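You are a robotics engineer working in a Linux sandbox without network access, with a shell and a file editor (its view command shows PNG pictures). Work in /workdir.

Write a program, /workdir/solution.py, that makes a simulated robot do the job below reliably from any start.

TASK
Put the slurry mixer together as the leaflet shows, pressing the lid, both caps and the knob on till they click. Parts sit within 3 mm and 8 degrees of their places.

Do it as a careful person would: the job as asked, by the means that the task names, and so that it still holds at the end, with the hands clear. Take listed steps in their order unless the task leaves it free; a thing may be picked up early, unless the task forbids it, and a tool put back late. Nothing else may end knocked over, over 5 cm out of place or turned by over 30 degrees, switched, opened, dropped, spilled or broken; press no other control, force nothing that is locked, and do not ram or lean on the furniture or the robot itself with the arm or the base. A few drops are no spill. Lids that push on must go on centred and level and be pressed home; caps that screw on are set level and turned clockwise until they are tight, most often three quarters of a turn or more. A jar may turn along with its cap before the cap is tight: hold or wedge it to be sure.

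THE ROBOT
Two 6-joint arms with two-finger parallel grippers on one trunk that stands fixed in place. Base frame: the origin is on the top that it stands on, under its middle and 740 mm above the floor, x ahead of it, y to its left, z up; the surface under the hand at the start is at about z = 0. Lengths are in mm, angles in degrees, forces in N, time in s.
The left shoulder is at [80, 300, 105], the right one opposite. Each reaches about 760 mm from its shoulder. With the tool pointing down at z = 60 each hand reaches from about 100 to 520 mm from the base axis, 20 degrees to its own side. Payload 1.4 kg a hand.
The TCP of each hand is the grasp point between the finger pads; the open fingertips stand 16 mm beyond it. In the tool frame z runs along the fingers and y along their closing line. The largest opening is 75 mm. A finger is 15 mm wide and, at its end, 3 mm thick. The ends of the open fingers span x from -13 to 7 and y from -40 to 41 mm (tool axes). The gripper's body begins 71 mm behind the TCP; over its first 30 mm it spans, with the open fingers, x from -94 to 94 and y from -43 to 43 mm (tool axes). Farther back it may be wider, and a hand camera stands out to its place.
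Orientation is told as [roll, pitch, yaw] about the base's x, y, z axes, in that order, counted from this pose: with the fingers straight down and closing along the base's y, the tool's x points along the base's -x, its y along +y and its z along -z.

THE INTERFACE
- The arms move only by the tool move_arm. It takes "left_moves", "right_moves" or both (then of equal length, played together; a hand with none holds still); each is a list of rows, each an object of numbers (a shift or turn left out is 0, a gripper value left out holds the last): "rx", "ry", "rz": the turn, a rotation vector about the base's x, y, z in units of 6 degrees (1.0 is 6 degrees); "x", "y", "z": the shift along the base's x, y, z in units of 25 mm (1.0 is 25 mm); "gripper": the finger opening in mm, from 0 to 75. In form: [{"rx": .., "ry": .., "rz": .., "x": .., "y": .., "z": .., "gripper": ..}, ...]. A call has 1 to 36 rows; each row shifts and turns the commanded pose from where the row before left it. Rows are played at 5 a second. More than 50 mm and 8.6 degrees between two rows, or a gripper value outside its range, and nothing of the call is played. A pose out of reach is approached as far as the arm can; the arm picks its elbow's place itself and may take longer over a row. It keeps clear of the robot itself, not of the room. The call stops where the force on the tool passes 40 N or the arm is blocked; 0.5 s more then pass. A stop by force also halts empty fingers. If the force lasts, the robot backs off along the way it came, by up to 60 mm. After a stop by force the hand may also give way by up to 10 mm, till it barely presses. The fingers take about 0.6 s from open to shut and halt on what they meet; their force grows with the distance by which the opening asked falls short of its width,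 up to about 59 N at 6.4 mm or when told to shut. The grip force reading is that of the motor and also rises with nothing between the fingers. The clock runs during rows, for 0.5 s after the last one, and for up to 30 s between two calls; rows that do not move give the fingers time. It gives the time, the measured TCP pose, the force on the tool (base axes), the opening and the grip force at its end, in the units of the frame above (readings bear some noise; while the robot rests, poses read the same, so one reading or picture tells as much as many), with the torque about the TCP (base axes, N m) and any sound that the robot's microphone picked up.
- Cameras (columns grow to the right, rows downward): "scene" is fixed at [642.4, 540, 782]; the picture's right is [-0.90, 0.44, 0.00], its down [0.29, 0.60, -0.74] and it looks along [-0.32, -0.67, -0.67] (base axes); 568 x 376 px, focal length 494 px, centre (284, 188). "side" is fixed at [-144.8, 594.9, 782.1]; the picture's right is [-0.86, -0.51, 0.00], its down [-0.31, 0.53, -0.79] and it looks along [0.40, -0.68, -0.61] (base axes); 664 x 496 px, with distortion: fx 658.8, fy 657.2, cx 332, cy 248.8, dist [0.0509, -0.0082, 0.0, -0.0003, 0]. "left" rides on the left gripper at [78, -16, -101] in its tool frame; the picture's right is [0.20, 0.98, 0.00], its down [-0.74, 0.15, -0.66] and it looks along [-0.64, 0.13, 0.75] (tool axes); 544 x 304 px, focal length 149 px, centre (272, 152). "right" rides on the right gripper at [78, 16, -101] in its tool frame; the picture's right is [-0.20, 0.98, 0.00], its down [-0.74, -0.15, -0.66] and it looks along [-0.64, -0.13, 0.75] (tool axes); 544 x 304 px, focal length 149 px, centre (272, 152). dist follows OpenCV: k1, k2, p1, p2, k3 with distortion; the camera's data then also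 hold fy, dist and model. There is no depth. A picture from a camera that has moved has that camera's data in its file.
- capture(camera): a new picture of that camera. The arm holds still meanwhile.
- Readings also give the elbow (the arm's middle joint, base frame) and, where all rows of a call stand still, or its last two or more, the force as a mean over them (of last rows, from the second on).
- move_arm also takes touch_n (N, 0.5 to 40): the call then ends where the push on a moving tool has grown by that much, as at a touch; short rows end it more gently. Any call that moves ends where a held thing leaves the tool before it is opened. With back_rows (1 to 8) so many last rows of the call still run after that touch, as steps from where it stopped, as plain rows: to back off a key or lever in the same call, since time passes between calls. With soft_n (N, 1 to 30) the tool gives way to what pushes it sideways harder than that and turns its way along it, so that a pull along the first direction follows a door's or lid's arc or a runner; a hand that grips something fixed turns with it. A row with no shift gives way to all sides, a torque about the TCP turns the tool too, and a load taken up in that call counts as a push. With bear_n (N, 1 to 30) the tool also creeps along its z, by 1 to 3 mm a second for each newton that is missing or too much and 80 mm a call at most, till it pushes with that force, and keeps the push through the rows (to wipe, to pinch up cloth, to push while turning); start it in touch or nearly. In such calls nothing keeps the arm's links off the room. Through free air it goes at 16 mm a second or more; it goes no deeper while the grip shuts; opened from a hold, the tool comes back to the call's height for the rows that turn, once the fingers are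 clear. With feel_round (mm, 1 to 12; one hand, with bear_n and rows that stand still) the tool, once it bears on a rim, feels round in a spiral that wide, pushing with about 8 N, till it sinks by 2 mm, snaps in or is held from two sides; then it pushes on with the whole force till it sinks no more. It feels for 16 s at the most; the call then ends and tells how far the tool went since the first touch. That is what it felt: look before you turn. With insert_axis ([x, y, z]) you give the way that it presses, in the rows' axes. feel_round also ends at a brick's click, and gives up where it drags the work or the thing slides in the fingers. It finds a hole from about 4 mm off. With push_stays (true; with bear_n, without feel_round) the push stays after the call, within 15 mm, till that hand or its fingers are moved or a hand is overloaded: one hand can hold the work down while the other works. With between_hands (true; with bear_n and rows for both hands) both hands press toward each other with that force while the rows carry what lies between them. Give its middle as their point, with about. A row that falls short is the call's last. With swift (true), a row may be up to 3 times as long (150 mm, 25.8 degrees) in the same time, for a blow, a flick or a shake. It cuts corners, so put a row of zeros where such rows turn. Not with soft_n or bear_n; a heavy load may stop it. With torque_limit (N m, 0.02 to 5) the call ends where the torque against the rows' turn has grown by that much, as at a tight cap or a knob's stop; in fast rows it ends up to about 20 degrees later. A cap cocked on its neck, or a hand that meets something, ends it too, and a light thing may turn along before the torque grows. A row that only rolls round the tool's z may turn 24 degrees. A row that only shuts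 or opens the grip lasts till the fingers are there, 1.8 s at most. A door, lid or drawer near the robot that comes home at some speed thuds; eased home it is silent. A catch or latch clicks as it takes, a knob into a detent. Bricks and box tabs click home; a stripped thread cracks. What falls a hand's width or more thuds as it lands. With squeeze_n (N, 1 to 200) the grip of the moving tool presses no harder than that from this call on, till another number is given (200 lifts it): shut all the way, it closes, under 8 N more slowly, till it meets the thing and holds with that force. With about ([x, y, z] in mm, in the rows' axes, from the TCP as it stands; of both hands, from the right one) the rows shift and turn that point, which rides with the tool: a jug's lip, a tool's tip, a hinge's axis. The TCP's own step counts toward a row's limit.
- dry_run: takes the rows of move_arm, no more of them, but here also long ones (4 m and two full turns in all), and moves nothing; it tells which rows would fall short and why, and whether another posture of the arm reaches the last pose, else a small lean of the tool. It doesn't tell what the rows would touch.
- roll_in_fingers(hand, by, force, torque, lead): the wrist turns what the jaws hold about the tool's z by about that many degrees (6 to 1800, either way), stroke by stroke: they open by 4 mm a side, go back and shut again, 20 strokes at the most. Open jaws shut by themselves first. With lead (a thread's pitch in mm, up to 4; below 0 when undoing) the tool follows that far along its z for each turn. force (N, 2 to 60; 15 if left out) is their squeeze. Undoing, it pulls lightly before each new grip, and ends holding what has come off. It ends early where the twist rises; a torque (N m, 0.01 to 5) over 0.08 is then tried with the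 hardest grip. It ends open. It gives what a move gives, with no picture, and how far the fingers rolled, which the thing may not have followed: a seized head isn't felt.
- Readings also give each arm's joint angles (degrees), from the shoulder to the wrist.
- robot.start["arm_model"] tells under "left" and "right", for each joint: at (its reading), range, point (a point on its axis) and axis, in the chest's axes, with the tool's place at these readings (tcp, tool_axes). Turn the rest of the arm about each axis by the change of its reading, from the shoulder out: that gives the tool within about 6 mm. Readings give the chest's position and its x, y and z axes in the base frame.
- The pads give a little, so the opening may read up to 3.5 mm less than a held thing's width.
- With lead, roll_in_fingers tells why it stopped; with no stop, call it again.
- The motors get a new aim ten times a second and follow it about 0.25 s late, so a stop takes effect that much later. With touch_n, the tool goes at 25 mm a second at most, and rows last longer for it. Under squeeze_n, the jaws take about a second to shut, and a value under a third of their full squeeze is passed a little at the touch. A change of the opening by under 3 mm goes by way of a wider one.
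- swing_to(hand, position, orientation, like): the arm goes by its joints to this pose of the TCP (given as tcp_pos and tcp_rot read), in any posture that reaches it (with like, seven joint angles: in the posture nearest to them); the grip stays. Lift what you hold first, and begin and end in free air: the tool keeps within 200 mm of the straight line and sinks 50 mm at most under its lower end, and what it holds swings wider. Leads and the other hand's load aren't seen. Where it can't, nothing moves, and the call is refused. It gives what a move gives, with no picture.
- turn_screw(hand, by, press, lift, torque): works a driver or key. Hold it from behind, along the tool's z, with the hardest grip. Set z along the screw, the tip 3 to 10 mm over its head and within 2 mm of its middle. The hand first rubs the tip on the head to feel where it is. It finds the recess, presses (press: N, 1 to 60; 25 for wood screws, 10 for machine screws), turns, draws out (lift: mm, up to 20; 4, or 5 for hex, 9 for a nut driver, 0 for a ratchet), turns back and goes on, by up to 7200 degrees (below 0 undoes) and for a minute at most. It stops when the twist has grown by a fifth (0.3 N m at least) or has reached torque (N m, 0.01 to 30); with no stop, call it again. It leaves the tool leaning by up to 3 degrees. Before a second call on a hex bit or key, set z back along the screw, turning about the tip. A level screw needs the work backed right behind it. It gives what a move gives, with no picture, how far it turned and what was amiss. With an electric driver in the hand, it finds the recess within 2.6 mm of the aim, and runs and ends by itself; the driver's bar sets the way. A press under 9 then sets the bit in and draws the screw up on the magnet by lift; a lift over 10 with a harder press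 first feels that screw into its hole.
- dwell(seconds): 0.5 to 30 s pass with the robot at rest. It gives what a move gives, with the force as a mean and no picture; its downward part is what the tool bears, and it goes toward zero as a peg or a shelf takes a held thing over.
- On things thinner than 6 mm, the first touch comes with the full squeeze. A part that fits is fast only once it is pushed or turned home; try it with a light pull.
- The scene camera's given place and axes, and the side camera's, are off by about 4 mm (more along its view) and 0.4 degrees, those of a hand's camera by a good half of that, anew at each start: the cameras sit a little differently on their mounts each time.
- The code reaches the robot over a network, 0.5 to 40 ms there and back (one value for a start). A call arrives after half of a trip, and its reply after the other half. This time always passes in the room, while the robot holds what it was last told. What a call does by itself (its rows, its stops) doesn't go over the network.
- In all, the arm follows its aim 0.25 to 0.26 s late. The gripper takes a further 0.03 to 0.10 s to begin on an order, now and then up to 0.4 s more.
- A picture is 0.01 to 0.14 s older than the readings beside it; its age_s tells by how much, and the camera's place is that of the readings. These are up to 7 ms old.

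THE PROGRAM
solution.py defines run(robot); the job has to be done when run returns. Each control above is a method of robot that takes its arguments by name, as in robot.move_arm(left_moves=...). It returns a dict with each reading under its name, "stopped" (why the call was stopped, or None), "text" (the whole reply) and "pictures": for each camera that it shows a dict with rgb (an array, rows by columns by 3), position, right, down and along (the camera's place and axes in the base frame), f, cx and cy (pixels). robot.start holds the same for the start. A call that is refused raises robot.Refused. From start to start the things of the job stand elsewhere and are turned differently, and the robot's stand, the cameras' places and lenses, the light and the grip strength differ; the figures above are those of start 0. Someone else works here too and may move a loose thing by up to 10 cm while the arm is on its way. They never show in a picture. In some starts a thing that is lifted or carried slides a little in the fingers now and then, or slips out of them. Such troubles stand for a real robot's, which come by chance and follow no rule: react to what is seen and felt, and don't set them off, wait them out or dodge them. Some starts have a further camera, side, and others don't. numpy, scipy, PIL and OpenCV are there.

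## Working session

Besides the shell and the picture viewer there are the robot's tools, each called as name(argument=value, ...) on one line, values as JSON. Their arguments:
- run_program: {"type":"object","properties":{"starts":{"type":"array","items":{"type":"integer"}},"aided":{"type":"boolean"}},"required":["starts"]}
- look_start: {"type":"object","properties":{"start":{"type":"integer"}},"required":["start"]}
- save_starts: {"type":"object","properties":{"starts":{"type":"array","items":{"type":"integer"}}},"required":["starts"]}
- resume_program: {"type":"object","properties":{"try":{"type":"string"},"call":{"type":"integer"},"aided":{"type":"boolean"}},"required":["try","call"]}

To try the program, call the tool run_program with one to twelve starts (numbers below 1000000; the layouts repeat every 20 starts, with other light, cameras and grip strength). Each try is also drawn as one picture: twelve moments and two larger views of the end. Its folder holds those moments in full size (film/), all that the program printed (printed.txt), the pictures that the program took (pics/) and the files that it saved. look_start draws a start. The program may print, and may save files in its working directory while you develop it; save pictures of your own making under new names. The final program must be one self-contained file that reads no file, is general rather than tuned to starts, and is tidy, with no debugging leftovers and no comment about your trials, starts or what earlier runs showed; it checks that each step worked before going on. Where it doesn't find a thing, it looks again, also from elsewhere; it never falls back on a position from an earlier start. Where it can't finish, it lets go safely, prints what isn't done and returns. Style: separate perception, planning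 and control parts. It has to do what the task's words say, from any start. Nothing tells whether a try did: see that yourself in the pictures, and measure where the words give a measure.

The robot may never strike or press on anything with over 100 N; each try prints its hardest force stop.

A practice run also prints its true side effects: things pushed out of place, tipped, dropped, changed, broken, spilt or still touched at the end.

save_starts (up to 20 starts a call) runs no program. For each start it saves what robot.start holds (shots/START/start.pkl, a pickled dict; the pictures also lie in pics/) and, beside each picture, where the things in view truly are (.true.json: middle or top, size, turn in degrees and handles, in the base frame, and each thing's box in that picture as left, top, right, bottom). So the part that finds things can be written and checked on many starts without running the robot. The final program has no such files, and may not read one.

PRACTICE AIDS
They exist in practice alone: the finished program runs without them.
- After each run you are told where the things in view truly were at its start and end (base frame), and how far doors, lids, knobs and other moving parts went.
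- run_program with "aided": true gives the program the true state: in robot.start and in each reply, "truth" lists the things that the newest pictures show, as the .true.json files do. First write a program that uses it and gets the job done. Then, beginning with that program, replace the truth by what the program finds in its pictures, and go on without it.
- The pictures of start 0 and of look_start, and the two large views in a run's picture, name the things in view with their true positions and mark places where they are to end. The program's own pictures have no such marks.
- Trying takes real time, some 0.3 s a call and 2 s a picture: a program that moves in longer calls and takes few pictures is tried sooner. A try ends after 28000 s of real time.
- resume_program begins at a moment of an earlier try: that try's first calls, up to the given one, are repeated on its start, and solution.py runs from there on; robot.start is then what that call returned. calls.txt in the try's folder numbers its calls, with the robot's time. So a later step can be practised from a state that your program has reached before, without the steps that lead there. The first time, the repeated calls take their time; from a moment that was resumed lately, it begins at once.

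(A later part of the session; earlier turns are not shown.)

run_program(starts=[5212,5213,5214,5215,5216,5217,5218,5219,7700,7701])

```text
start 5212: the program ran to its end; ended at 1065 s after 452 calls; force stops 0; side effects: none; picture: runs/033_start5212/film.png
truly, at the start (base frame, mm): mixer jug middle [302.0, -146.0, 55.0], turned -76.0 degrees; square shaft middle [483.0, 31.0, 81.0], turned -88.0 degrees; wire beater middle [235.0, 17.0, 15.0], turned -176.0 degrees; beater spacer middle [151.0, -250.0, 6.0], turned -3.0 degrees; wire beater middle [384.0, -3.0, 15.0], turned 171.0 degrees; shaft bush middle [445.0, -143.0, 12.0], turned 159.0 degrees; mixer crank middle [139.0, -186.0, 12.0], turned 30.0 degrees; mixer lid middle [280.0, -308.0, 13.0], turned -178.0 degrees; shaft cap middle [449.0, -284.0, 8.0], turned 108.0 degrees; crank knob middle [141.0, 57.0, 14.0], turned 41.0 degrees; spout cap middle [202.0, -222.0, 8.0], turned 36.0 degrees; broccoli crown middle [386.0, 279.0, 29.0], turned -146.0 degrees; broccoli crown middle [386.0, 207.0, 29.0], turned -99.0 degrees; pineapple chunk middle [312.0, 279.0, 18.0], turned -177.0 degrees; pineapple chunk middle [313.0, 206.0, 18.0], turned -130.0 degrees; vegetable board middle [314.0, 207.0, 5.0], turned -90.0 degrees
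truly, at the end (base frame, mm): mixer jug middle [302.0, -146.0, 55.0], turned -76.0 degrees; square shaft middle [297.0, -126.0, 83.0], turned -73.0 degrees; wire beater middle [297.0, -126.0, 44.0], turned -164.0 degrees; beater spacer middle [297.0, -126.0, 65.0], turned -161.0 degrees; wire beater middle [296.0, -126.0, 86.0], turned -159.0 degrees; shaft bush middle [297.0, -126.0, 126.0], turned 107.0 degrees; mixer crank middle [302.0, -144.0, 150.0], turned -76.0 degrees; mixer lid middle [297.0, -127.0, 115.0], turned -76.0 degrees; shaft cap middle [297.0, -125.0, 158.0], turned 143.0 degrees; crank knob middle [307.0, -166.0, 160.0], turned -8.0 degrees; spout cap middle [264.0, -135.0, 123.0], turned 74.0 degrees; pineapple chunk middle [312.0, 279.0, 18.0], turned -177.0 degrees; broccoli crown middle [386.0, 279.0, 29.0], turned -146.0 degrees; mushroom cap middle [242.0, 279.0, 21.0], turned 121.0 degrees; pineapple chunk middle [313.0, 206.0, 18.0], turned -130.0 degrees; broccoli crown middle [386.0, 207.0, 29.0], turned -99.0 degrees
Setback with the beater: it is not where it was
The mixer is put together.

start 5213: the program ran to its end; ended at 1024 s after 443 calls; force stops 0; side effects: none; picture: runs/033_start5213/film.png
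truly, at the start (base frame, mm): mixer jug middle [337.0, -138.0, 55.0], turned -90.0 degrees; square shaft middle [466.0, 32.0, 81.0], turned -93.0 degrees; wire beater middle [262.0, 11.0, 15.0], turned -99.0 degrees; beater spacer middle [220.0, -194.0, 6.0], turned 60.0 degrees; wire beater middle [373.0, 6.0, 15.0], turned -77.0 degrees; shaft bush middle [188.0, 41.0, 12.0], turned 171.0 degrees; mixer crank middle [303.0, -261.0, 12.0], turned 114.0 degrees; mixer lid middle [458.0, -259.0, 13.0], turned -98.0 degrees; shaft cap middle [432.0, -123.0, 8.0], turned -46.0 degrees; crank knob middle [204.0, -104.0, 14.0], turned 52.0 degrees; spout cap middle [157.0, -64.0, 8.0], turned 36.0 degrees; broccoli crown middle [386.0, 279.0, 29.0], turned -146.0 degrees; broccoli crown middle [386.0, 207.0, 29.0], turned -99.0 degrees; pineapple chunk middle [312.0, 279.0, 18.0], turned -177.0 degrees; pineapple chunk middle [313.0, 206.0, 18.0], turned -130.0 degrees; vegetable board middle [314.0, 207.0, 5.0], turned -90.0 degrees
truly, at the end (base frame, mm): mixer jug middle [337.0, -138.0, 55.0], turned -90.0 degrees; square shaft middle [337.0, -119.0, 83.0], turned -89.0 degrees; wire beater middle [336.0, -118.0, 44.0], turned -90.0 degrees; beater spacer middle [336.0, -118.0, 65.0], turned 90.0 degrees; wire beater middle [336.0, -119.0, 86.0], turned 2.0 degrees; shaft bush middle [337.0, -119.0, 126.0], turned 92.0 degrees; mixer crank middle [336.0, -140.0, 150.0], turned -89.0 degrees; mixer lid middle [337.0, -118.0, 115.0], turned -89.0 degrees; shaft cap middle [337.0, -120.0, 158.0], turned -128.0 degrees; crank knob middle [337.0, -162.0, 159.0], turned 19.0 degrees; spout cap middle [303.0, -119.0, 123.0], turned -1.0 degrees; pineapple chunk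 middle [312.0, 279.0, 18.0], turned -177.0 degrees; broccoli crown middle [386.0, 279.0, 29.0], turned -146.0 degrees; pineapple chunk middle [313.0, 206.0, 18.0], turned -130.0 degrees; mushroom cap middle [242.0, 207.0, 21.0], turned 168.0 degrees; vegetable board middle [314.0, 207.0, 5.0], turned -90.0 degrees
The mixer is put together.

start 5214: the program ran to its end; ended at 1156 s after 486 calls; force stops 0; side effects: none; picture: runs/033_start5214/film.png
truly, at the start (base frame, mm): mixer jug middle [349.0, -117.0, 55.0], turned -83.0 degrees; square shaft middle [472.0, -33.0, 81.0], turned -89.0 degrees; wire beater middle [214.0, 29.0, 15.0], turned -112.0 degrees; beater spacer middle [432.0, -104.0, 6.0], turned 60.0 degrees; wire beater middle [369.0, 32.0, 15.0], turned 117.0 degrees; shaft bush middle [221.0, -308.0, 12.0], turned 128.0 degrees; mixer crank middle [248.0, -98.0, 12.0], turned -115.0 degrees; mixer lid middle [434.0, -269.0, 13.0], turned 82.0 degrees; shaft cap middle [181.0, -63.0, 8.0], turned 81.0 degrees; crank knob middle [443.0, -155.0, 14.0], turned 21.0 degrees; spout cap middle [146.0, -119.0, 8.0], turned -89.0 degrees; broccoli crown middle [386.0, 279.0, 29.0], turned -146.0 degrees; broccoli crown middle [386.0, 207.0, 29.0], turned -99.0 degrees; pineapple chunk middle [312.0, 279.0, 18.0], turned -177.0 degrees; pineapple chunk middle [313.0, 206.0, 18.0], turned -130.0 degrees; vegetable board middle [314.0, 207.0, 5.0], turned -90.0 degrees
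truly, at the end (base frame, mm): mixer jug middle [349.0, -116.0, 55.0], turned -83.0 degrees; square shaft middle [347.0, -97.0, 83.0], turned -83.0 degrees; wire beater middle [347.0, -96.0, 44.0], turned -173.0 degrees; beater spacer middle [347.0, -96.0, 65.0], turned 97.0 degrees; wire beater middle [348.0, -96.0, 85.0], turned -172.0 degrees; shaft bush middle [347.0, -97.0, 126.0], turned -172.0 degrees; mixer crank middle [350.0, -116.0, 150.0], turned -83.0 degrees; mixer lid middle [347.0, -97.0, 115.0], turned -82.0 degrees; shaft cap middle [348.0, -97.0, 158.0], turned 52.0 degrees; crank knob middle [353.0, -139.0, 160.0], turned 11.0 degrees; spout cap middle [313.0, -101.0, 123.0], turned -99.0 degrees; pineapple chunk middle [312.0, 279.0, 18.0], turned -177.0 degrees; broccoli crown middle [386.0, 279.0, 29.0], turned -146.0 degrees; mushroom cap middle [242.0, 279.0, 21.0], turned 121.0 degrees; pineapple chunk middle [313.0, 206.0, 18.0], turned -130.0 degrees; broccoli crown middle [386.0, 207.0, 29.0], turned -99.0 degrees
Setback with the spacer: it is not where it was
The mixer is put together.

start 5215: the program ran to its end; ended at 1307 s after 533 calls; force stops 0; side effects: none; picture: runs/033_start5215/film.png
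truly, at the start (base frame, mm): mixer jug middle [387.0, -121.0, 55.0], turned -90.0 degrees; square shaft middle [462.0, -8.0, 81.0], turned -95.0 degrees; wire beater middle [129.0, -57.0, 15.0], turned 72.0 degrees; beater spacer middle [217.0, -228.0, 6.0], turned -89.0 degrees; wire beater middle [271.0, 38.0, 15.0], turned -106.0 degrees; shaft bush middle [176.0, -169.0, 12.0], turned -19.0 degrees; mixer crank middle [241.0, -91.0, 12.0], turned 93.0 degrees; mixer lid middle [406.0, -291.0, 13.0], turned 10.0 degrees; shaft cap middle [479.0, -116.0, 8.0], turned -129.0 degrees; crank knob middle [257.0, -234.0, 14.0], turned 31.0 degrees; spout cap middle [310.0, -314.0, 8.0], turned -117.0 degrees; broccoli crown middle [386.0, 279.0, 29.0], turned -146.0 degrees; broccoli crown middle [386.0, 207.0, 29.0], turned -99.0 degrees; pineapple chunk middle [312.0, 279.0, 18.0], turned -177.0 degrees; pineapple chunk middle [313.0, 206.0, 18.0], turned -130.0 degrees; vegetable board middle [314.0, 207.0, 5.0], turned -90.0 degrees
truly, at the end (base frame, mm): mixer jug middle [386.0, -121.0, 55.0], turned -90.0 degrees; square shaft middle [386.0, -102.0, 83.0], turned -95.0 degrees; wire beater middle [386.0, -101.0, 86.0], turned -9.0 degrees; beater spacer middle [386.0, -102.0, 65.0], turned -8.0 degrees; wire beater middle [386.0, -102.0, 44.0], turned -99.0 degrees; shaft bush middle [386.0, -102.0, 126.0], turned -4.0 degrees; mixer crank middle [386.0, -122.0, 150.0], turned -89.0 degrees; mixer lid middle [387.0, -101.0, 115.0], turned -90.0 degrees; shaft cap middle [385.0, -102.0, 158.0], turned 150.0 degrees; crank knob middle [386.0, -145.0, 159.0], turned 66.0 degrees; spout cap middle [353.0, -101.0, 123.0], turned -84.0 degrees; pineapple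 chunk middle [312.0, 279.0, 18.0], turned -177.0 degrees; broccoli crown middle [386.0, 279.0, 29.0], turned -146.0 degrees; pineapple chunk middle [313.0, 206.0, 18.0], turned -130.0 degrees; broccoli crown middle [386.0, 207.0, 29.0], turned -99.0 degrees; mushroom cap middle [242.0, 207.0, 21.0], turned 168.0 degrees
Setback with the lid: stopped in row 12 (right hand): the held thing left the tool; the commanded pose is now the measured one
The mixer is put together.

start 5216: the program ran to its end; ended at 1275 s after 481 calls; force stops 0; side effects: none; picture: runs/033_start5216/film.png
truly, at the start (base frame, mm): mixer jug middle [432.0, -129.0, 55.0], turned -116.0 degrees; square shaft middle [468.0, 3.0, 81.0], turned -91.0 degrees; wire beater middle [136.0, 27.0, 15.0], turned 104.0 degrees; beater spacer middle [327.0, -122.0, 6.0], turned -175.0 degrees; wire beater middle [304.0, 31.0, 15.0], turned -43.0 degrees; shaft bush middle [201.0, -279.0, 12.0], turned 180.0 degrees; mixer crank middle [264.0, -314.0, 12.0], turned 101.0 degrees; mixer lid middle [102.0, -136.0, 13.0], turned -114.0 degrees; shaft cap middle [373.0, -291.0, 8.0], turned -23.0 degrees; crank knob middle [228.0, -83.0, 14.0], turned -164.0 degrees; spout cap middle [213.0, -146.0, 8.0], turned -148.0 degrees; broccoli crown middle [386.0, 279.0, 29.0], turned -146.0 degrees; broccoli crown middle [386.0, 207.0, 29.0], turned -99.0 degrees; pineapple chunk middle [312.0, 279.0, 18.0], turned -177.0 degrees; pineapple chunk middle [313.0, 206.0, 18.0], turned -130.0 degrees; vegetable board middle [314.0, 207.0, 5.0], turned -90.0 degrees
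truly, at the end (base frame, mm): mixer jug middle [432.0, -129.0, 55.0], turned -116.0 degrees; square shaft middle [441.0, -111.0, 83.0], turned -25.0 degrees; wire beater middle [442.0, -110.0, 44.0], turned 64.0 degrees; beater spacer middle [442.0, -111.0, 65.0], turned 154.0 degrees; wire beater middle [442.0, -111.0, 85.0], turned -114.0 degrees; shaft bush middle [441.0, -111.0, 126.0], turned -115.0 degrees; mixer crank middle [433.0, -129.0, 150.0], turned -116.0 degrees; mixer lid middle [441.0, -111.0, 115.0], turned -116.0 degrees; shaft cap middle [442.0, -111.0, 158.0], turned 4.0 degrees; crank knob middle [423.0, -149.0, 160.0], turned 166.0 degrees; spout cap middle [410.0, -96.0, 123.0], turned -176.0 degrees; pineapple chunk middle [312.0, 279.0, 18.0], turned -177.0 degrees; broccoli crown middle [386.0, 279.0, 29.0], turned -146.0 degrees; mushroom cap middle [242.0, 279.0, 21.0], turned 121.0 degrees; pineapple chunk middle [313.0, 206.0, 18.0], turned -130.0 degrees; broccoli crown middle [386.0, 207.0, 29.0], turned -99.0 degrees
The mixer is put together.

start 5217: the program ran to its end; ended at 1212 s after 497 calls; force stops 0; side effects: none; picture: runs/033_start5217/film.png
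truly, at the start (base frame, mm): mixer jug middle [346.0, -116.0, 55.0], turned -89.0 degrees; square shaft middle [427.0, 11.0, 81.0], turned -94.0 degrees; wire beater middle [167.0, -36.0, 15.0], turned 23.0 degrees; beater spacer middle [455.0, -60.0, 6.0], turned -36.0 degrees; wire beater middle [298.0, 34.0, 15.0], turned -102.0 degrees; shaft bush middle [475.0, -111.0, 12.0], turned -12.0 degrees; mixer crank middle [251.0, -306.0, 12.0], turned 12.0 degrees; mixer lid middle [459.0, -285.0, 13.0], turned 170.0 degrees; shaft cap middle [164.0, -155.0, 8.0], turned -39.0 degrees; crank knob middle [244.0, -219.0, 14.0], turned -76.0 degrees; spout cap middle [216.0, -157.0, 8.0], turned -98.0 degrees; broccoli crown middle [386.0, 279.0, 29.0], turned -146.0 degrees; broccoli crown middle [386.0, 207.0, 29.0], turned -99.0 degrees; pineapple chunk middle [312.0, 279.0, 18.0], turned -177.0 degrees; pineapple chunk middle [313.0, 206.0, 18.0], turned -130.0 degrees; vegetable board middle [314.0, 207.0, 5.0], turned -90.0 degrees
truly, at the end (base frame, mm): mixer jug middle [347.0, -116.0, 55.0], turned -89.0 degrees; square shaft middle [347.0, -96.0, 83.0], turned -177.0 degrees; wire beater middle [347.0, -95.0, 86.0], turned 2.0 degrees; beater spacer middle [346.0, -96.0, 65.0], turned -86.0 degrees; wire beater middle [346.0, -95.0, 44.0], turned -87.0 degrees; shaft bush middle [347.0, -96.0, 126.0], turned 3.0 degrees; mixer crank middle [348.0, -116.0, 150.0], turned -89.0 degrees; mixer lid middle [346.0, -96.0, 115.0], turned -88.0 degrees; shaft cap middle [348.0, -96.0, 158.0], turned -38.0 degrees; crank knob middle [348.0, -138.0, 160.0], turned -49.0 degrees; spout cap middle [312.0, -97.0, 123.0], turned -90.0 degrees; pineapple chunk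 middle [312.0, 279.0, 18.0], turned -177.0 degrees; broccoli crown middle [386.0, 279.0, 29.0], turned -146.0 degrees; mushroom cap middle [242.0, 279.0, 21.0], turned 121.0 degrees; pineapple chunk middle [313.0, 206.0, 18.0], turned -130.0 degrees; broccoli crown middle [386.0, 207.0, 29.0], turned -99.0 degrees
Setback with the lid: stopped in row 9 (right hand): the held thing left the tool; the commanded pose is now the measured one
The mixer is put together.

start 5218: the program ran to its end; ended at 1056 s after 452 calls; force stops 0; side effects: none; picture: runs/033_start5218/film.png
truly, at the start (base frame, mm): mixer jug middle [335.0, -118.0, 55.0], turned -2.0 degrees; square shaft middle [464.0, 21.0, 81.0], turned -90.0 degrees; wire beater middle [146.0, 17.0, 15.0], turned 82.0 degrees; beater spacer middle [370.0, 1.0, 6.0], turned -133.0 degrees; wire beater middle [251.0, 33.0, 15.0], turned -79.0 degrees; shaft bush middle [486.0, -45.0, 12.0], turned 65.0 degrees; mixer crank middle [186.0, -65.0, 12.0], turned 147.0 degrees; mixer lid middle [401.0, -340.0, 13.0], turned -20.0 degrees; shaft cap middle [303.0, -332.0, 8.0], turned 122.0 degrees; crank knob middle [274.0, -272.0, 14.0], turned 88.0 degrees; spout cap middle [222.0, -208.0, 8.0], turned 84.0 degrees; broccoli crown middle [386.0, 279.0, 29.0], turned -146.0 degrees; broccoli crown middle [386.0, 207.0, 29.0], turned -99.0 degrees; pineapple chunk middle [312.0, 279.0, 18.0], turned -177.0 degrees; pineapple chunk middle [313.0, 206.0, 18.0], turned -130.0 degrees; vegetable board middle [314.0, 207.0, 5.0], turned -90.0 degrees
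truly, at the end (base frame, mm): mixer jug middle [334.0, -119.0, 55.0], turned 1.0 degrees; square shaft middle [313.0, -119.0, 83.0], turned -89.0 degrees; wire beater middle [314.0, -119.0, 85.0], turned 86.0 degrees; beater spacer middle [314.0, -119.0, 65.0], turned -94.0 degrees; wire beater middle [314.0, -120.0, 44.0], turned -94.0 degrees; shaft bush middle [314.0, -119.0, 126.0], turned 92.0 degrees; mixer crank middle [333.0, -119.0, 150.0], turned 1.0 degrees; mixer lid middle [314.0, -119.0, 115.0], turned -1.0 degrees; shaft cap middle [313.0, -119.0, 158.0], turned 162.0 degrees; crank knob middle [355.0, -118.0, 160.0], turned 112.0 degrees; spout cap middle [313.0, -153.0, 123.0], turned 129.0 degrees; pineapple chunk middle [312.0, 279.0, 18.0], turned -177.0 degrees; broccoli crown middle [386.0, 279.0, 29.0], turned -146.0 degrees; mushroom cap middle [242.0, 279.0, 21.0], turned 121.0 degrees; pineapple chunk middle [313.0, 206.0, 18.0], turned -130.0 degrees; broccoli crown middle [386.0, 207.0, 29.0], turned -99.0 degrees
Setback with the bush: it is not where it was
The mixer is put together.

start 5219: the program ran to its end; ended at 1109 s after 469 calls; force stops 0; side effects: none; picture: runs/033_start5219/film.png
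truly, at the start (base frame, mm): mixer jug middle [354.0, -115.0, 55.0], turned -86.0 degrees; square shaft middle [461.0, 1.0, 81.0], turned -83.0 degrees; wire beater middle [226.0, -66.0, 15.0], turned -28.0 degrees; beater spacer middle [225.0, -167.0, 6.0], turned -126.0 degrees; wire beater middle [356.0, 18.0, 15.0], turned -74.0 degrees; shaft bush middle [484.0, -188.0, 12.0], turned -157.0 degrees; mixer crank middle [128.0, -48.0, 12.0], turned -164.0 degrees; mixer lid middle [315.0, -268.0, 13.0], turned 97.0 degrees; shaft cap middle [489.0, -240.0, 8.0], turned 78.0 degrees; crank knob middle [116.0, -2.0, 14.0], turned 173.0 degrees; spout cap middle [175.0, -160.0, 8.0], turned -110.0 degrees; broccoli crown middle [386.0, 279.0, 29.0], turned -146.0 degrees; broccoli crown middle [386.0, 207.0, 29.0], turned -99.0 degrees; pineapple chunk middle [312.0, 279.0, 18.0], turned -177.0 degrees; pineapple chunk middle [313.0, 206.0, 18.0], turned -130.0 degrees; vegetable board middle [314.0, 207.0, 5.0], turned -90.0 degrees
truly, at the end (base frame, mm): mixer jug middle [354.0, -115.0, 55.0], turned -86.0 degrees; square shaft middle [353.0, -95.0, 83.0], turned -86.0 degrees; wire beater middle [352.0, -95.0, 43.0], turned 2.0 degrees; beater spacer middle [352.0, -95.0, 65.0], turned -178.0 degrees; wire beater middle [352.0, -95.0, 85.0], turned -88.0 degrees; shaft bush middle [353.0, -95.0, 126.0], turned -175.0 degrees; mixer crank middle [354.0, -114.0, 150.0], turned -85.0 degrees; mixer lid middle [353.0, -95.0, 115.0], turned -86.0 degrees; shaft cap middle [353.0, -94.0, 158.0], turned 106.0 degrees; crank knob middle [356.0, -136.0, 160.0], turned 126.0 degrees; spout cap middle [319.0, -98.0, 123.0], turned -99.0 degrees; pineapple chunk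 middle [312.0, 279.0, 18.0], turned -177.0 degrees; broccoli crown middle [386.0, 279.0, 29.0], turned -146.0 degrees; mushroom cap middle [242.0, 279.0, 21.0], turned 121.0 degrees; pineapple chunk middle [313.0, 206.0, 18.0], turned -130.0 degrees; broccoli crown middle [386.0, 207.0, 29.0], turned -99.0 degrees
The mixer is put together.

start 7700: the program ran to its end; ended at 553 s after 202 calls; force stops 0; side effects: none; picture: runs/033_start7700/film.png
truly, at the start (base frame, mm): mixer jug middle [241.0, -196.0, 55.0], turned -107.0 degrees; square shaft middle [465.0, 19.0, 81.0], turned -84.0 degrees; wire beater middle [136.0, -25.0, 15.0], turned -157.0 degrees; beater spacer middle [467.0, 116.0, 6.0], turned 41.0 degrees; wire beater middle [367.0, 26.0, 15.0], turned -46.0 degrees; shaft bush middle [455.0, -137.0, 12.0], turned 134.0 degrees; mixer crank middle [376.0, -103.0, 12.0], turned 79.0 degrees; mixer lid middle [398.0, -235.0, 13.0], turned -73.0 degrees; shaft cap middle [497.0, -213.0, 8.0], turned -129.0 degrees; crank knob middle [235.0, -33.0, 14.0], turned -84.0 degrees; spout cap middle [491.0, -321.0, 8.0], turned 17.0 degrees; broccoli crown middle [386.0, 279.0, 29.0], turned -146.0 degrees; broccoli crown middle [386.0, 207.0, 29.0], turned -99.0 degrees; pineapple chunk middle [312.0, 279.0, 18.0], turned -177.0 degrees; pineapple chunk middle [313.0, 206.0, 18.0], turned -130.0 degrees; vegetable board middle [314.0, 207.0, 5.0], turned -90.0 degrees
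truly, at the end (base frame, mm): mixer jug middle [241.0, -196.0, 55.0], turned -107.0 degrees; square shaft middle [246.0, -180.0, 83.0], turned -9.0 degrees; wire beater middle [136.0, -25.0, 15.0], turned -157.0 degrees; beater spacer middle [467.0, 116.0, 6.0], turned 41.0 degrees; wire beater middle [367.0, 26.0, 15.0], turned -46.0 degrees; shaft bush middle [455.0, -137.0, 12.0], turned 134.0 degrees; mixer crank middle [376.0, -103.0, 12.0], turned 79.0 degrees; mixer lid middle [398.0, -235.0, 13.0], turned -73.0 degrees; shaft cap middle [497.0, -213.0, 8.0], turned -129.0 degrees; crank knob middle [235.0, -33.0, 14.0], turned -84.0 degrees; spout cap middle [491.0, -321.0, 8.0], turned 17.0 degrees; pineapple chunk middle [312.0, 279.0, 18.0], turned -177.0 degrees; broccoli crown middle [386.0, 279.0, 29.0], turned -146.0 degrees; mushroom cap middle [242.0, 279.0, 21.0], turned 121.0 degrees; pineapple chunk middle [313.0, 206.0, 18.0], turned -130.0 degrees; broccoli crown middle [386.0, 207.0, 29.0], turned -99.0 degrees
Setback with the beater: there is no way to grasp it
Setback with the beater: there is no way to grasp it
Setback with the beater: there is no way to grasp it
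Setback with the beater: there is no way to grasp it
Setback with the beater: there is no way to grasp it
Setback with the beater: there is no way to grasp it
Setback with the beater: there is no way to grasp it
Setback with the beater: there is no way to grasp it
Setback with the beater: there is no way to grasp it
Setback with the beater: there is no way to grasp it
Setback with the beater: there is no way to grasp it
Setback with the beater: there is no way to grasp it
Setback with the beater: there is no way to grasp it
Setback with the beater: there is no way to grasp it
Stopped: the beater could not be put in its place. Not put on: beater, spacer, beater, lid, spout cap, bush, crank, shaft cap, knob

start 7701: the program ran to its end; ended at 1259 s after 520 calls; force stops 0; side effects: none; picture: runs/033_start7701/film.png
truly, at the start (base frame, mm): mixer jug middle [356.0, -135.0, 55.0], turned -90.0 degrees; square shaft middle [468.0, -10.0, 81.0], turned -95.0 degrees; wire beater middle [184.0, -87.0, 15.0], turned -106.0 degrees; beater spacer middle [306.0, -251.0, 6.0], turned 53.0 degrees; wire beater middle [288.0, 13.0, 15.0], turned -94.0 degrees; shaft bush middle [482.0, -225.0, 12.0], turned -23.0 degrees; mixer crank middle [409.0, -288.0, 12.0], turned -150.0 degrees; mixer lid middle [206.0, -257.0, 13.0], turned -116.0 degrees; shaft cap middle [120.0, 48.0, 8.0], turned -12.0 degrees; crank knob middle [377.0, -15.0, 14.0], turned 129.0 degrees; spout cap middle [438.0, -97.0, 8.0], turned -129.0 degrees; broccoli crown middle [386.0, 279.0, 29.0], turned -146.0 degrees; broccoli crown middle [386.0, 207.0, 29.0], turned -99.0 degrees; pineapple chunk middle [312.0, 279.0, 18.0], turned -177.0 degrees; pineapple chunk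 middle [313.0, 206.0, 18.0], turned -130.0 degrees; vegetable board middle [314.0, 207.0, 5.0], turned -90.0 degrees
truly, at the end (base frame, mm): mixer jug middle [356.0, -135.0, 55.0], turned -90.0 degrees; square shaft middle [356.0, -115.0, 83.0], turned -94.0 degrees; wire beater middle [356.0, -115.0, 86.0], turned -100.0 degrees; beater spacer middle [356.0, -115.0, 65.0], turned 88.0 degrees; wire beater middle [356.0, -115.0, 44.0], turned -99.0 degrees; shaft bush middle [356.0, -115.0, 126.0], turned -4.0 degrees; mixer crank middle [353.0, -135.0, 150.0], turned -95.0 degrees; mixer lid middle [356.0, -115.0, 115.0], turned -89.0 degrees; shaft cap middle [355.0, -115.0, 158.0], turned -67.0 degrees; crank knob middle [351.0, -158.0, 160.0], turned 155.0 degrees; spout cap middle [322.0, -115.0, 123.0], turned -106.0 degrees; pineapple chunk middle [312.0, 279.0, 18.0], turned -177.0 degrees; broccoli crown middle [386.0, 279.0, 29.0], turned -146.0 degrees; mushroom cap middle [242.0, 279.0, 21.0], turned 121.0 degrees; pineapple chunk middle [313.0, 206.0, 18.0], turned -130.0 degrees; broccoli crown middle [386.0, 207.0, 29.0], turned -99.0 degrees
The mixer is put together.
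```

```bash
cd /workdir && wc -l m/*.py && cat b.py && cat fb.py && cat n.sh && cat m/i_job.py
```

```text
   127 m/a_geom.py
   221 m/b_shapes.py
   195 m/c_build.py
   318 m/d_view.py
   164 m/e_find.py
   192 m/f_scene.py
   296 m/g_plan.py
   161 m/h_control.py
   459 m/i_job.py
    64 m/z_dev.py
  2197 total
import sys,glob,pickle,numpy as np
src=''.join(open(f).read() for f in sorted(glob.glob('/workdir/m/[a-z]_*.py')))
A=[a for a in sys.argv[1:] if not a.endswith('.py')]
if A:
    _,ST,S=pickle.load(open(A[0]+'/snaps.pkl','rb'))
    S={k:v for k,v in S.items() if k not in('truth','text')}
    S['pictures']={h:{k:(np.asarray(v).tolist()) for k,v in p.items() if k!='rgb'} for h,p in S['pictures'].items()}
    src=src.replace('_RESUME = None','_RESUME = '+repr((ST[int(A[1])],S)))
for f in sys.argv[1:]:
    if f.endswith('.py'): src=src.replace('\n_run = run\n','\n'+open(f).read()+'\n_run = run\n')
open('/workdir/solution.py','w').write(src);compile(src,'s','exec')
import sys,glob,re,ast
d=sys.argv[1] if len(sys.argv)>1 else 'm'
src=''.join(open(f).read() for f in sorted(glob.glob(f'/workdir/{d}/[a-y]_*.py')))
out=[];ded=None
for l in src.split('\n'):
    ind=len(l)-len(l.lstrip())
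    if ded is not None:
        if l.strip() and ind<=ded: ded=None
        else: l=l[4:]
    if l.rstrip().endswith('# DEV'):
        ded=ind; continue
    if re.match(r'\s*_(note|snap|save)\(',l): continue
    out.append(l.replace('_restore(robot) or ','').replace('STEPS[len(self.done):]','STEPS'))
src='\n'.join(out).rstrip()+'\n'
assert not re.search(r'\b_(note|snap|save|truth|restore)\b|DEV|truth',src)
compile(src,'s','exec')
open('/workdir/solution.py','w').write(src)
print(len(src.split('\n')),'lines; long:',[i+1 for i,l in enumerate(src.split('\n')) if len(l)>120])
# names defined but never used
t=ast.parse(src)
defs=[n.name for n in ast.walk(t) if isinstance(n,(ast.FunctionDef,ast.ClassDef))]+[x.id for n in t.body if isinstance(n,ast.Assign) for g in n.targets for x in ast.walk(g) if isinstance(x,ast.Name)]
print('unused:',[n for n in defs if len(re.findall(r'\b'+n+r'\b',src))<2])
# n.sh run from to [exclude]
awk -v a=$2 -v b=$3 '$1+0>=a && $1+0<=b' runs/$1/notes.txt | grep -v "${4:-xxxx}" | sed 's/  */ /g; s/\[ /[/g; s/ \]/]/g; s/\.0\([],)]\)/\1/g' | cut -c1-${5:-230}
# ======================================================================
# Control: the job
# ======================================================================

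PARKED = np.array([0, -20, 95, 70, 90, 0.0])
# Postures, well above all things, from which the hands' cameras together see the whole work area.
TOUR = {
    "left": [(20, -5, 88, 84, 90, -60), (35, 20, 58, 84, 100, -90), (52, 5, 76, 80, 100, -100),
             (50, 28, 52, 70, 80, -30), (58, 20, 58, 84, 90, 40), (45, -5, 88, 84, 90, 0)],
    "right": [(-10, -5, 88, 84, 90, 0), (-20, -5, 88, 84, 90, -110), (-20, 20, 58, 84, 100, -70),
              (5, 33, 41, 84, 85, -90), (20, -5, 88, 84, 100, -112), (25, -20, 100, 78, 90, -40),
              (10, 20, 58, 84, 90, 10), (35, 25, 52, 84, 80, -30), (58, -5, 88, 84, 95, -20),
              (50, 28, 52, 70, 90, 60), (35, 33, 41, 84, 100, 105), (55, 10, 70, 84, 80, 112),
              (25, -5, 88, 84, 80, 112)]}
TRIES = 14      # for each step


class Job:
    def __init__(self, robot):
        self.scene = Scene(robot)
        self.hand, self.eye = Arm(robot, self.scene.right), Arm(robot, self.scene.left)
        self.random = np.random.default_rng(0)
        self.home = None            # where the part of the present step was last taken from
        self.holds = {}             # for each part on the mixer, the hand's pose in its frame when it was let go
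        self.done = []

    # Getting about

    def travel(self, arm, goal, opening=None, stops=()):
        """Go to a posture through free air, and tell whether there was a way."""
        for path in itertools.islice(Space(self.scene, arm.model, opening and [opening]).paths(goal), 3):
            if arm.allows(path, stops):
                arm.glide(path, opening=opening)
                arm.model.drift.value = np.zeros(6)
                return True
        _note('no way', arm.side, goal.round())
        return False

    @staticmethod
    def parked(arm):
        return abs(arm.model.q - PARKED).max() < 3

    def park(self, arm):
        if not (self.parked(arm) or self.travel(arm, PARKED)):
            raise Setback(f"the {arm.side} arm finds no free way back")

    def withdraw(self):
        """Lift the right hand, and what it holds, clear of the table, the shaft or the mixer."""
        scene, arm = self.scene, self.scene.right
        frame, part = arm.frame(), scene.held()
        bottom = part.extent()[:, 2].min() if part else frame[2, 3] - FINGER[0, 0]
        lift = min(HOVER, 2 * HOVER - bottom)
        for tall, within in ((scene.the(SHAFT), 25), (scene.the(JUG), 60)):
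            if tall is not part and norm((frame[:3, 3] - tall.position)[:2]) < within:
                lift = max(t.extent()[:, 2].max() for t in scene.things if t.rests_on(tall)) + 18 - bottom
        frames = hover(arm, frame, np.linspace(0, lift, 7)[1:])
        frames = frames[np.minimum.accumulate(arm.kinematics.room(arm.joints_for(frames)) > 1.5)]
        if lift > 2 and len(frames):
            self.hand.slide(frames, 7)

    # Looking

    def tour(self, arms, varied):
        """Pictures of the work area from all round."""
        views = []
        for arm in arms:
            for q in TOUR[arm.side]:
                q = q + varied * self.random.uniform(-1, 1, 6) * (9, 0, 0, 0, 8, 3)
                arm.glide(np.linspace(arm.model.q, q, 20), opening=0)
                views.append(self.scene.picture(arm.model))
            arm.glide(np.linspace(arm.model.q, PARKED, 20))
        return views

    def survey(self):
        for arm in (self.eye, self.hand):
            arm.slide(hand_pose((*arm.model.frame()[:2, 3], 235), 0, 24), 22)
            arm.glide([PARKED], opening=0)
        for attempt in range(3):
            missing = self.scene.take_stock(self.tour((self.eye, self.hand), attempt > 0))
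            if not missing:
                return
        raise Stuck("not found: " + ", ".join(kind.name for kind in missing))

    def look_for(self, part):
        """Look round until both the part and the jug are found again."""
        self.park(self.eye)
        self.park(self.hand)
        free = [self.eye] if self.scene.held() else [self.hand, self.eye]
        for attempt in range(3):
            gone = self.scene.update(self.tour(free[:attempt + 1], attempt > 0), part)
            if part not in gone and self.scene.the(JUG) not in gone:
                return
        raise Stuck("not found: " + ", ".join(thing.kind.name for thing in gone))

    def post_eye(self, points, hand_poses):
        """Bring the left camera to where it sees these points while the right hand takes those poses."""
        scene, arm = self.scene, self.scene.right
        postures = arm.joints_for(hand_poses)
        space = Space(scene, scene.left, other_at=np.r_[[arm.q], postures[arm.kinematics.room(postures) > 0]])
        across = bearing(points.mean(0) - (arm.frame() @ arm.mount)[:3, 3])
        screens = [(hand_shape(arm.opening), hand_poses[0]), (JUG.shape, scene.the(JUG).frame())]
        if not any(self.travel(self.eye, q) for q in viewpoints(space, points, across, screens, self.random)[:6]):
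            raise Setback("the left hand finds no place to watch from")

    def watch(self):
        views = self.scene.look(self.scene.left, self.scene.right)
        self.scene.watch(views)
        return views

    # Taking and carrying

    def approach(self, part, moves, lifts, attempt):
        """Bring the open hand over a part for the best move that the robot allows, and return that move."""
        arm, barred = self.scene.right, []
        inward = max(6 - 2 * attempt, 0) * unit(arm.kinematics.foot - part.position)
        for move in sorted(moves, key=lambda move: attempt / 2 * self.random.normal() - move.score):
            frames = hover(arm, part.frame() @ move.hold, lifts)
            way = arm.joints_for(np.r_[frames, shifted(frames[-1:], inward)])
            if len(barred) < 25 and all(abs(way[-1] - q).max() > 5 for q in barred):
                _note('grasp', part.kind.name, float(move.score), move.final, 'tilt', round(-np.degrees(np.arcsin((part.frame() @ move.hold)[2, 0]))), way[-1].round(), arm.joints_for(move.place @ move.hold).round())
                if self.travel(self.hand, way[0], part.kind.waist.width + SPREAD, way):
                    return move
                barred.append(way[-1])
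        raise (Lost if attempt % 3 == 2 else Setback)("there is no way to grasp it")

    def grips(self, part):
        """Shut the fingers, and tell whether they have the part between them."""
        widths = [part.kind.waist.width, part.kind.height] if part.fallen else [part.kind.waist.width]
        return min(widths) - 4 < self.hand.grip(0) < max(widths) + 2

    def fetch(self, part, moves, attempt):
        """Pick a part up for one of these moves, and return that move."""
        scene, hand, arm = self.scene, self.hand, self.scene.right
        width, lifts = part.kind.waist.width, np.array([HOVER, 30, 15, 0])
        move = self.approach(part, moves, lifts, attempt)
        for stage in (lifts[1:3], lifts[3:]):
            views = scene.look(arm)
            there = scene.confirm(views, part) or scene.hidden(views[0], part)
            _snap(views, [part])
            if not there:
                raise Lost("it is not where it was")
            if ease(Space(scene, arm, ignore=[part]), part.frame() @ move.hold, lifts, -3) < -99:
                raise Setback("it has to be grasped another way")
            frames = hover(arm, part.frame() @ move.hold, stage)
            hand.slide(frames, 3 * len(stage))
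            _note('down', difference(frames[-1], arm.frame()))
            if not hand.settle(frames[-1], 1.5 * len(stage)):
                raise Setback("something is in the hand's way")
        if not self.grips(part):
            raise Lost("the fingers did not close on it")
        _note('grip', float(arm.opening))
        self.home, local = part.place(), inverse(arm.frame()) @ part.frame()
        middle = apply(local, (*part.kind.waist.at, part.kind.waist.low + 6))
        scene.hold(part, shifted(local, (0, -middle[1], 0)))
        self.withdraw()
        views = scene.look(arm)
        if scene.refit_hold(views) < 0.08 and not scene.hidden(views[0], part):
            hand.slide(hover(arm, frames[-1], lifts[1:]), 4, free=False)
            self.lose(part)
            raise Lost("it is not in the fingers")
        _snap(views, [part])
        return move

    def lose(self, part):
        part.put(*self.home).fallen = part.kind in TUMBLES

    def carry(self, part, step, moves):
        """Take the held part to above the place of the first move that works, or else back to where it was."""
        scene, arm = self.scene, self.scene.right
        moves = moves + [Move(0, inverse(part.local()), Thing(part.kind).put(*self.home).frame(), False)]
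        for move in moves:
            frame = hover(arm, move.place @ move.hold, heights_of(scene, step)[1] if move.final else HOVER)
            if self.travel(self.hand, arm.kinematics.within(arm.joints_for(frame), 3)):
                return move
        raise Setback("there is no way to carry it")

    def set_down(self, part, place):
        """Put the held part on the table, or the shaft back in its stand."""
        scene, arm = self.scene, self.scene.right
        scene.refit_hold(scene.look(arm))
        frame = place @ inverse(part.local())
        frames = hover(arm, frame, [30, 5 - SHAFT_FOOT if part.kind is SHAFT else 8])
        self.hand.slide(frames)
        if part.kind is SHAFT:
            self.hand.settle(frames[-1], 0.7)
        self.hand.slide(hover(arm, frame, -3), 1.5, free=False)
        if part.kind is SHAFT and part.position[2] > place[2, 3] + 8:
            raise Setback("it does not go into its stand")
        resting = upright(part.position * (1, 1, 0), yaw_of(part.frame())), LOOSE
        self.hand.grip(part.kind.waist.width + SPREAD)
        part.put(*(self.home if part.kind is SHAFT else resting))
        self.withdraw()
        if part.fallen:
            self.look_for(part)

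    # Fitting

    def line_up(self, part, gate):
        """Bring the held part to just over a gate, correcting by sight until it is centred."""
        scene, hand = self.scene, self.hand
        for height in (8, 3, 3, 3):
            goal = aim_at(scene, part, gate, gate.touch + height)
            if norm(difference(goal, scene.right.frame())) > 3:
                hand.slide(goal, 4)
            if height == 3:
                hand.settle(goal, 0.7)
            self.watch()
            _note('lined', offset_from(scene, part, gate), 'miss', difference(goal, hand.model.frame()))
            if height == 3 and norm(offset_from(scene, part, gate)[:2]) < 1.0:
                return

    def thread(self, part, gate):
        scene, hand = self.scene, self.hand
        for _ in range(3):
            self.line_up(part, gate)
            hand.slide(aim_at(scene, part, gate, gate.through - 5), 1.5, free=False)
            _note('in', offset_from(scene, part, gate), hand.reply['right_ft_force'])
            self.watch()
            _note('seen', offset_from(scene, part, gate), _truth(part.kind.name))
            *aside, above = offset_from(scene, part, gate)
            if hand.clicks or (above < -0.4 * (gate.touch - gate.through) and norm(aside) < 5):
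                return
            hand.slide(raised(scene.right.frame(), 8 - above), 3, free=False)
        raise Setback("it does not go on")

    def press(self, part, point, strokes, clicks):
        """Press down on a point of a part, harder and harder, until so many clicks have been heard.

        The knob gets light, short strokes. A hard one levers the shaft cap off, and under
        a lasting load on the crank the beaters creep round the shaft.
        """
        hand, q = self.hand, self.scene.right.q
        bear, rise = (hand.jab, 1.5) if part.kind is KNOB else (hand.push, 6)
        for force in 8 + rise * np.arange(strokes):
            if hand.clicks < clicks:
                bear(q, point, -force * UP)
                _note('press', force, hand.reply['right_ft_force'], hand.clicks)
        if part.kind is not KNOB:
            hand.push(hand.model.q, point, 0 * UP)

    def return_to(self, part):
        """Get ready to touch a part of the mixer again, and return the pose in which to hold it."""
        if self.parked(self.eye):
            waist = pose((*part.kind.waist.at, 0))
            for hold in waist @ turned([0, 15, -15, 35, -35, 60, -60]) @ inverse(waist) @ self.holds[part]:
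                if self.travel(self.hand, self.scene.right.joints_for(raised(part.frame() @ hold, 35))):
                    self.holds[part] = hold
                    break
            else:
                raise Setback("there is no way back to it")
            self.post_eye(part.position + np.outer([-10, 10, 30], UP), (part.frame() @ hold)[None])
        self.watch()
        return part.frame() @ self.holds[part]

    def press_from_above(self, part):
        """Press on a part that has been let go, with the fingertips on its top, and tell whether it clicked."""
        hand, frame, before = self.hand, self.return_to(part), self.hand.clicks
        top = apply(part.frame(), part.kind.height * UP)
        tip = min(apply(frame, [(x, 0, FINGER[0, 0]) for x in FINGER[0, 1:3]]), key=lambda point: point[2])
        frame = shifted(frame, top - tip)
        hand.slide(raised(frame, 20))
        hand.grip(20 if part.kind is LID else 2)
        hand.slide(raised(frame, 10), 4)
        hand.settle(raised(frame, 10), 1.0)
        hand.slide(raised(frame, -3), 1.5, free=False)
        self.press(part, top, 5, before + 1)
        self.withdraw()
        return hand.clicks > before

    def refasten(self, step):
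        """If something was heard to spring loose and not to click again, press the last parts home once more."""
        hand = self.hand
        for part, its_step in list(zip(self.holds, STEPS))[-2:]:
            if its_step.clicks and hand.clicks - hand.pops < step.clicks:
                self.park(self.eye)
                self.press_from_above(part)
                self.park(self.eye)
        hand.clicks, hand.pops = int(step.clicks), 0

    def point_crank(self, part, within):
        """Turn the shaft by its crank or by the knob, until the crank stays over the jug's handle."""
        scene, hand, shaft = self.scene, self.hand, self.scene.the(SHAFT)
        for _ in range(4):
            frame = self.return_to(part)
            _note('amiss', float(crank_amiss(scene)), 'beaters', [round(wrap(yaw_of(t.frame()) - yaw_of(scene.the(JUG).frame()), 90)) for t in scene.things if t.kind is BEATER], [wrap(t[1] - _truth('jug')[0][1], 90) for t in _truth('wire beater') if _truth('jug')], _truth('mixer crank'), _truth('jug'))
            if abs(crank_amiss(scene)) < within:
                return
            hand.slide(raised(frame, [25, 0]), 3, part.kind.waist.width + SPREAD)
            hand.settle(frame, 1.0)
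            hand.grip(0)
            for _ in range(3):
                self.watch()
                amiss, axis = crank_amiss(scene), pose(scene.the(CRANK).position)
                _note(' held amiss', float(amiss), _truth('mixer crank'))
                if abs(amiss) < within / 2:
                    break
                turns = axis @ turned(np.linspace(0, amiss, 5)[1:]) @ inverse(axis)
                hand.slide(turns @ scene.right.frame(), 1.5, free=False)
                shaft.origin = shaft.origin @ turned(amiss)
            hand.grip(part.kind.waist.width + SPREAD)
            self.withdraw()
            within += 0.4
        raise Setback("the crank does not stay over the handle")

    def fit(self, part, step):
        """Put the held part on the mixer, and let go of it there."""
        scene, hand, arm = self.scene, self.hand, self.scene.right
        views = scene.look(arm)
        scene.refit_hold(views)
        scene.watch(views)
        seat, lowest = seat_of(scene, step)[:3, 3], heights_of(scene, step)[0]
        first = step.gates[0]
        mouth = apply(scene.the(first.host).frame(), (*first.at, first.touch))
        at_mouth = aim_at(scene, part, first, first.touch)
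        self.post_eye(np.linspace(mouth + 20 * UP, seat - 10 * UP, 5),
                      raised(at_mouth, np.linspace(0, seat[2] + lowest - mouth[2] - 10, 3)))
        views = scene.look(scene.left, arm)
        scene.refit_hold(views)
        scene.watch(views)
        hand.clicks = 0
        for gate in step.gates:
            self.thread(part, gate)
        if step.clicks:
            self.press(part, part.position, 4, 1)
        if lowest:
            hand.slide(aim_at(scene, part, first, step.seat[2] + lowest), 4, free=False)
        self.let_go(part, step)

    def let_go(self, part, step):
        host = self.scene.the(step.host)
        turn = yaw_of(inverse(host.frame()) @ part.frame())
        if step.host is SHAFT and part.kind.period:
            turn -= wrap(turn, 90)
        self.holds[part] = inverse(part.local())
        part.put(upright(step.seat, turn), step.play, host)
        self.hand.grip(part.kind.waist.width + 0.7 * SPREAD)
        self.withdraw()

    def inspect(self, part, slack):
        """Make sure by sight that a part sits, if need be from other sides."""
        for attempt in range(4):
            if attempt or self.parked(self.eye):
                self.post_eye(part.position + np.outer([-10, 10, 30], UP), self.scene.right.frame()[None])
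            if self.scene.sits(self.watch(), part, slack):
                return True
        return False

    # The steps

    def regroup(self, part, step, setback):
        """After a setback, get clear and find out where things are."""
        scene, width = self.scene, part.kind.waist.width
        lost = isinstance(setback, Lost)
        if part is not scene.held():
            self.hand.grip(np.clip(scene.right.opening, width, width + SPREAD) + 4)
        elif step.clicks and self.hand.clicks:
            self.let_go(part, step)
        elif not self.grips(part):
            seat, lost = seat_of(scene, step), True
            if norm((part.position - seat[:3, 3])[:2]) > 6:
                self.lose(part)
            else:
                self.let_go(part, step)
        self.withdraw()
        self.park(self.eye)
        if lost:
            self.look_for(part)

    def keep_trying(self, act, part, step):
        """Repeat an act until it tells that it is done, regrouping after each setback."""
        setback, self.hand.clicks, self.scene.alarms = None, 0, 0
        for attempt in range(TRIES):
            try:
                if setback:
                    self.regroup(part, step, setback)
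                setback = None
                if act(part, step, attempt):
                    return
            except Setback as trouble:
                print(f"Setback with the {part.kind.name}: {trouble}")
                _note('SETBACK', trouble)
                setback = trouble
        raise Stuck(f"the {part.kind.name} could not be put in its place")

    def put_aside(self, part, step, attempt):
        def moves():
            return [move for move in moves_for(self.scene, part, step) if not move.final]

        if part is not self.scene.held():
            self.fetch(part, moves(), attempt)
        self.set_down(part, self.carry(part, step, moves()).place)
        return True

    def put_on(self, part, step, attempt):
        scene, final = self.scene, attempt % 2 == 1
        if part.fallen:
            moves = [] if part is scene.held() else [self.fetch(part, turns_for(scene, part, self.random), attempt)]
            self.set_down(part, self.carry(part, step, moves).place)
            return False
        if part is not scene.held() and part not in scene.mixer():
            final = self.fetch(part, moves_for(scene, part, step, 16 + 8 * attempt), attempt).final
        if part is scene.held():
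            move = self.carry(part, step, sorted(moves_for(scene, part, step), key=lambda m: m.final != final))
            if not move.final:
                self.set_down(part, move.place)
                return False
            self.fit(part, step)
        if not (self.hand.clicks or self.inspect(part, 10 if step.clicks else 3)):
            self.lose(part)
            raise Lost("it is not on its seat")
        if step.clicks and not (self.hand.clicks or self.press_from_above(part)):
            part.put(raised(part.frame(), 2), IN_HAND)
            raise Lost("it did not click")
        self.refasten(step)
        if part.kind in (CRANK, KNOB):
            self.point_crank(part, 1.5 if part.kind is KNOB else 8)
        _note('placed', part.kind.name, _truth(part.kind.name), _truth('jug'))
        self.park(self.eye)
        return not self.hand.pops

    def assemble(self):
        scene = self.scene
        if not scene.things:  # DEV
            self.survey()
            _save(self)
        if not self.done:  # DEV
            for part, step in [(t, s) for t in scene.things for s in STEPS[1:] if t.kind is s.kind]:
                if hemmed_in(scene, part):
                    self.keep_trying(self.put_aside, part, step)
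        for step in STEPS[len(self.done):]:
            _save(self)
            part = next(t for t in scene.things if t.kind is step.kind and t not in scene.mixer())
            self.keep_trying(self.put_on, part, step)
            self.done.append(step)

    def clear_away(self):
        """Put down what is still held, and take both hands out of the way."""
        part = self.scene.held()
        if part:
            self.withdraw()
            self.park(self.eye)
            self.keep_trying(self.put_aside, part, next(step for step in STEPS if step.kind is part.kind))
        if not self.parked(self.hand):
            self.withdraw()
        self.park(self.eye)
        self.park(self.hand)


def run(robot):
    job = _restore(robot) or Job(robot)
    try:
        job.assemble()
        print("The mixer is put together.")
    except (Setback, Stuck, robot.Refused) as trouble:
        print(f"Stopped: {trouble}. Not put on: " + ", ".join(step.kind.name for step in STEPS[len(job.done):]))
    try:
        job.clear_away()
    except (Setback, Stuck, robot.Refused) as trouble:
        print(f"The hands could not be put away: {trouble}")
```

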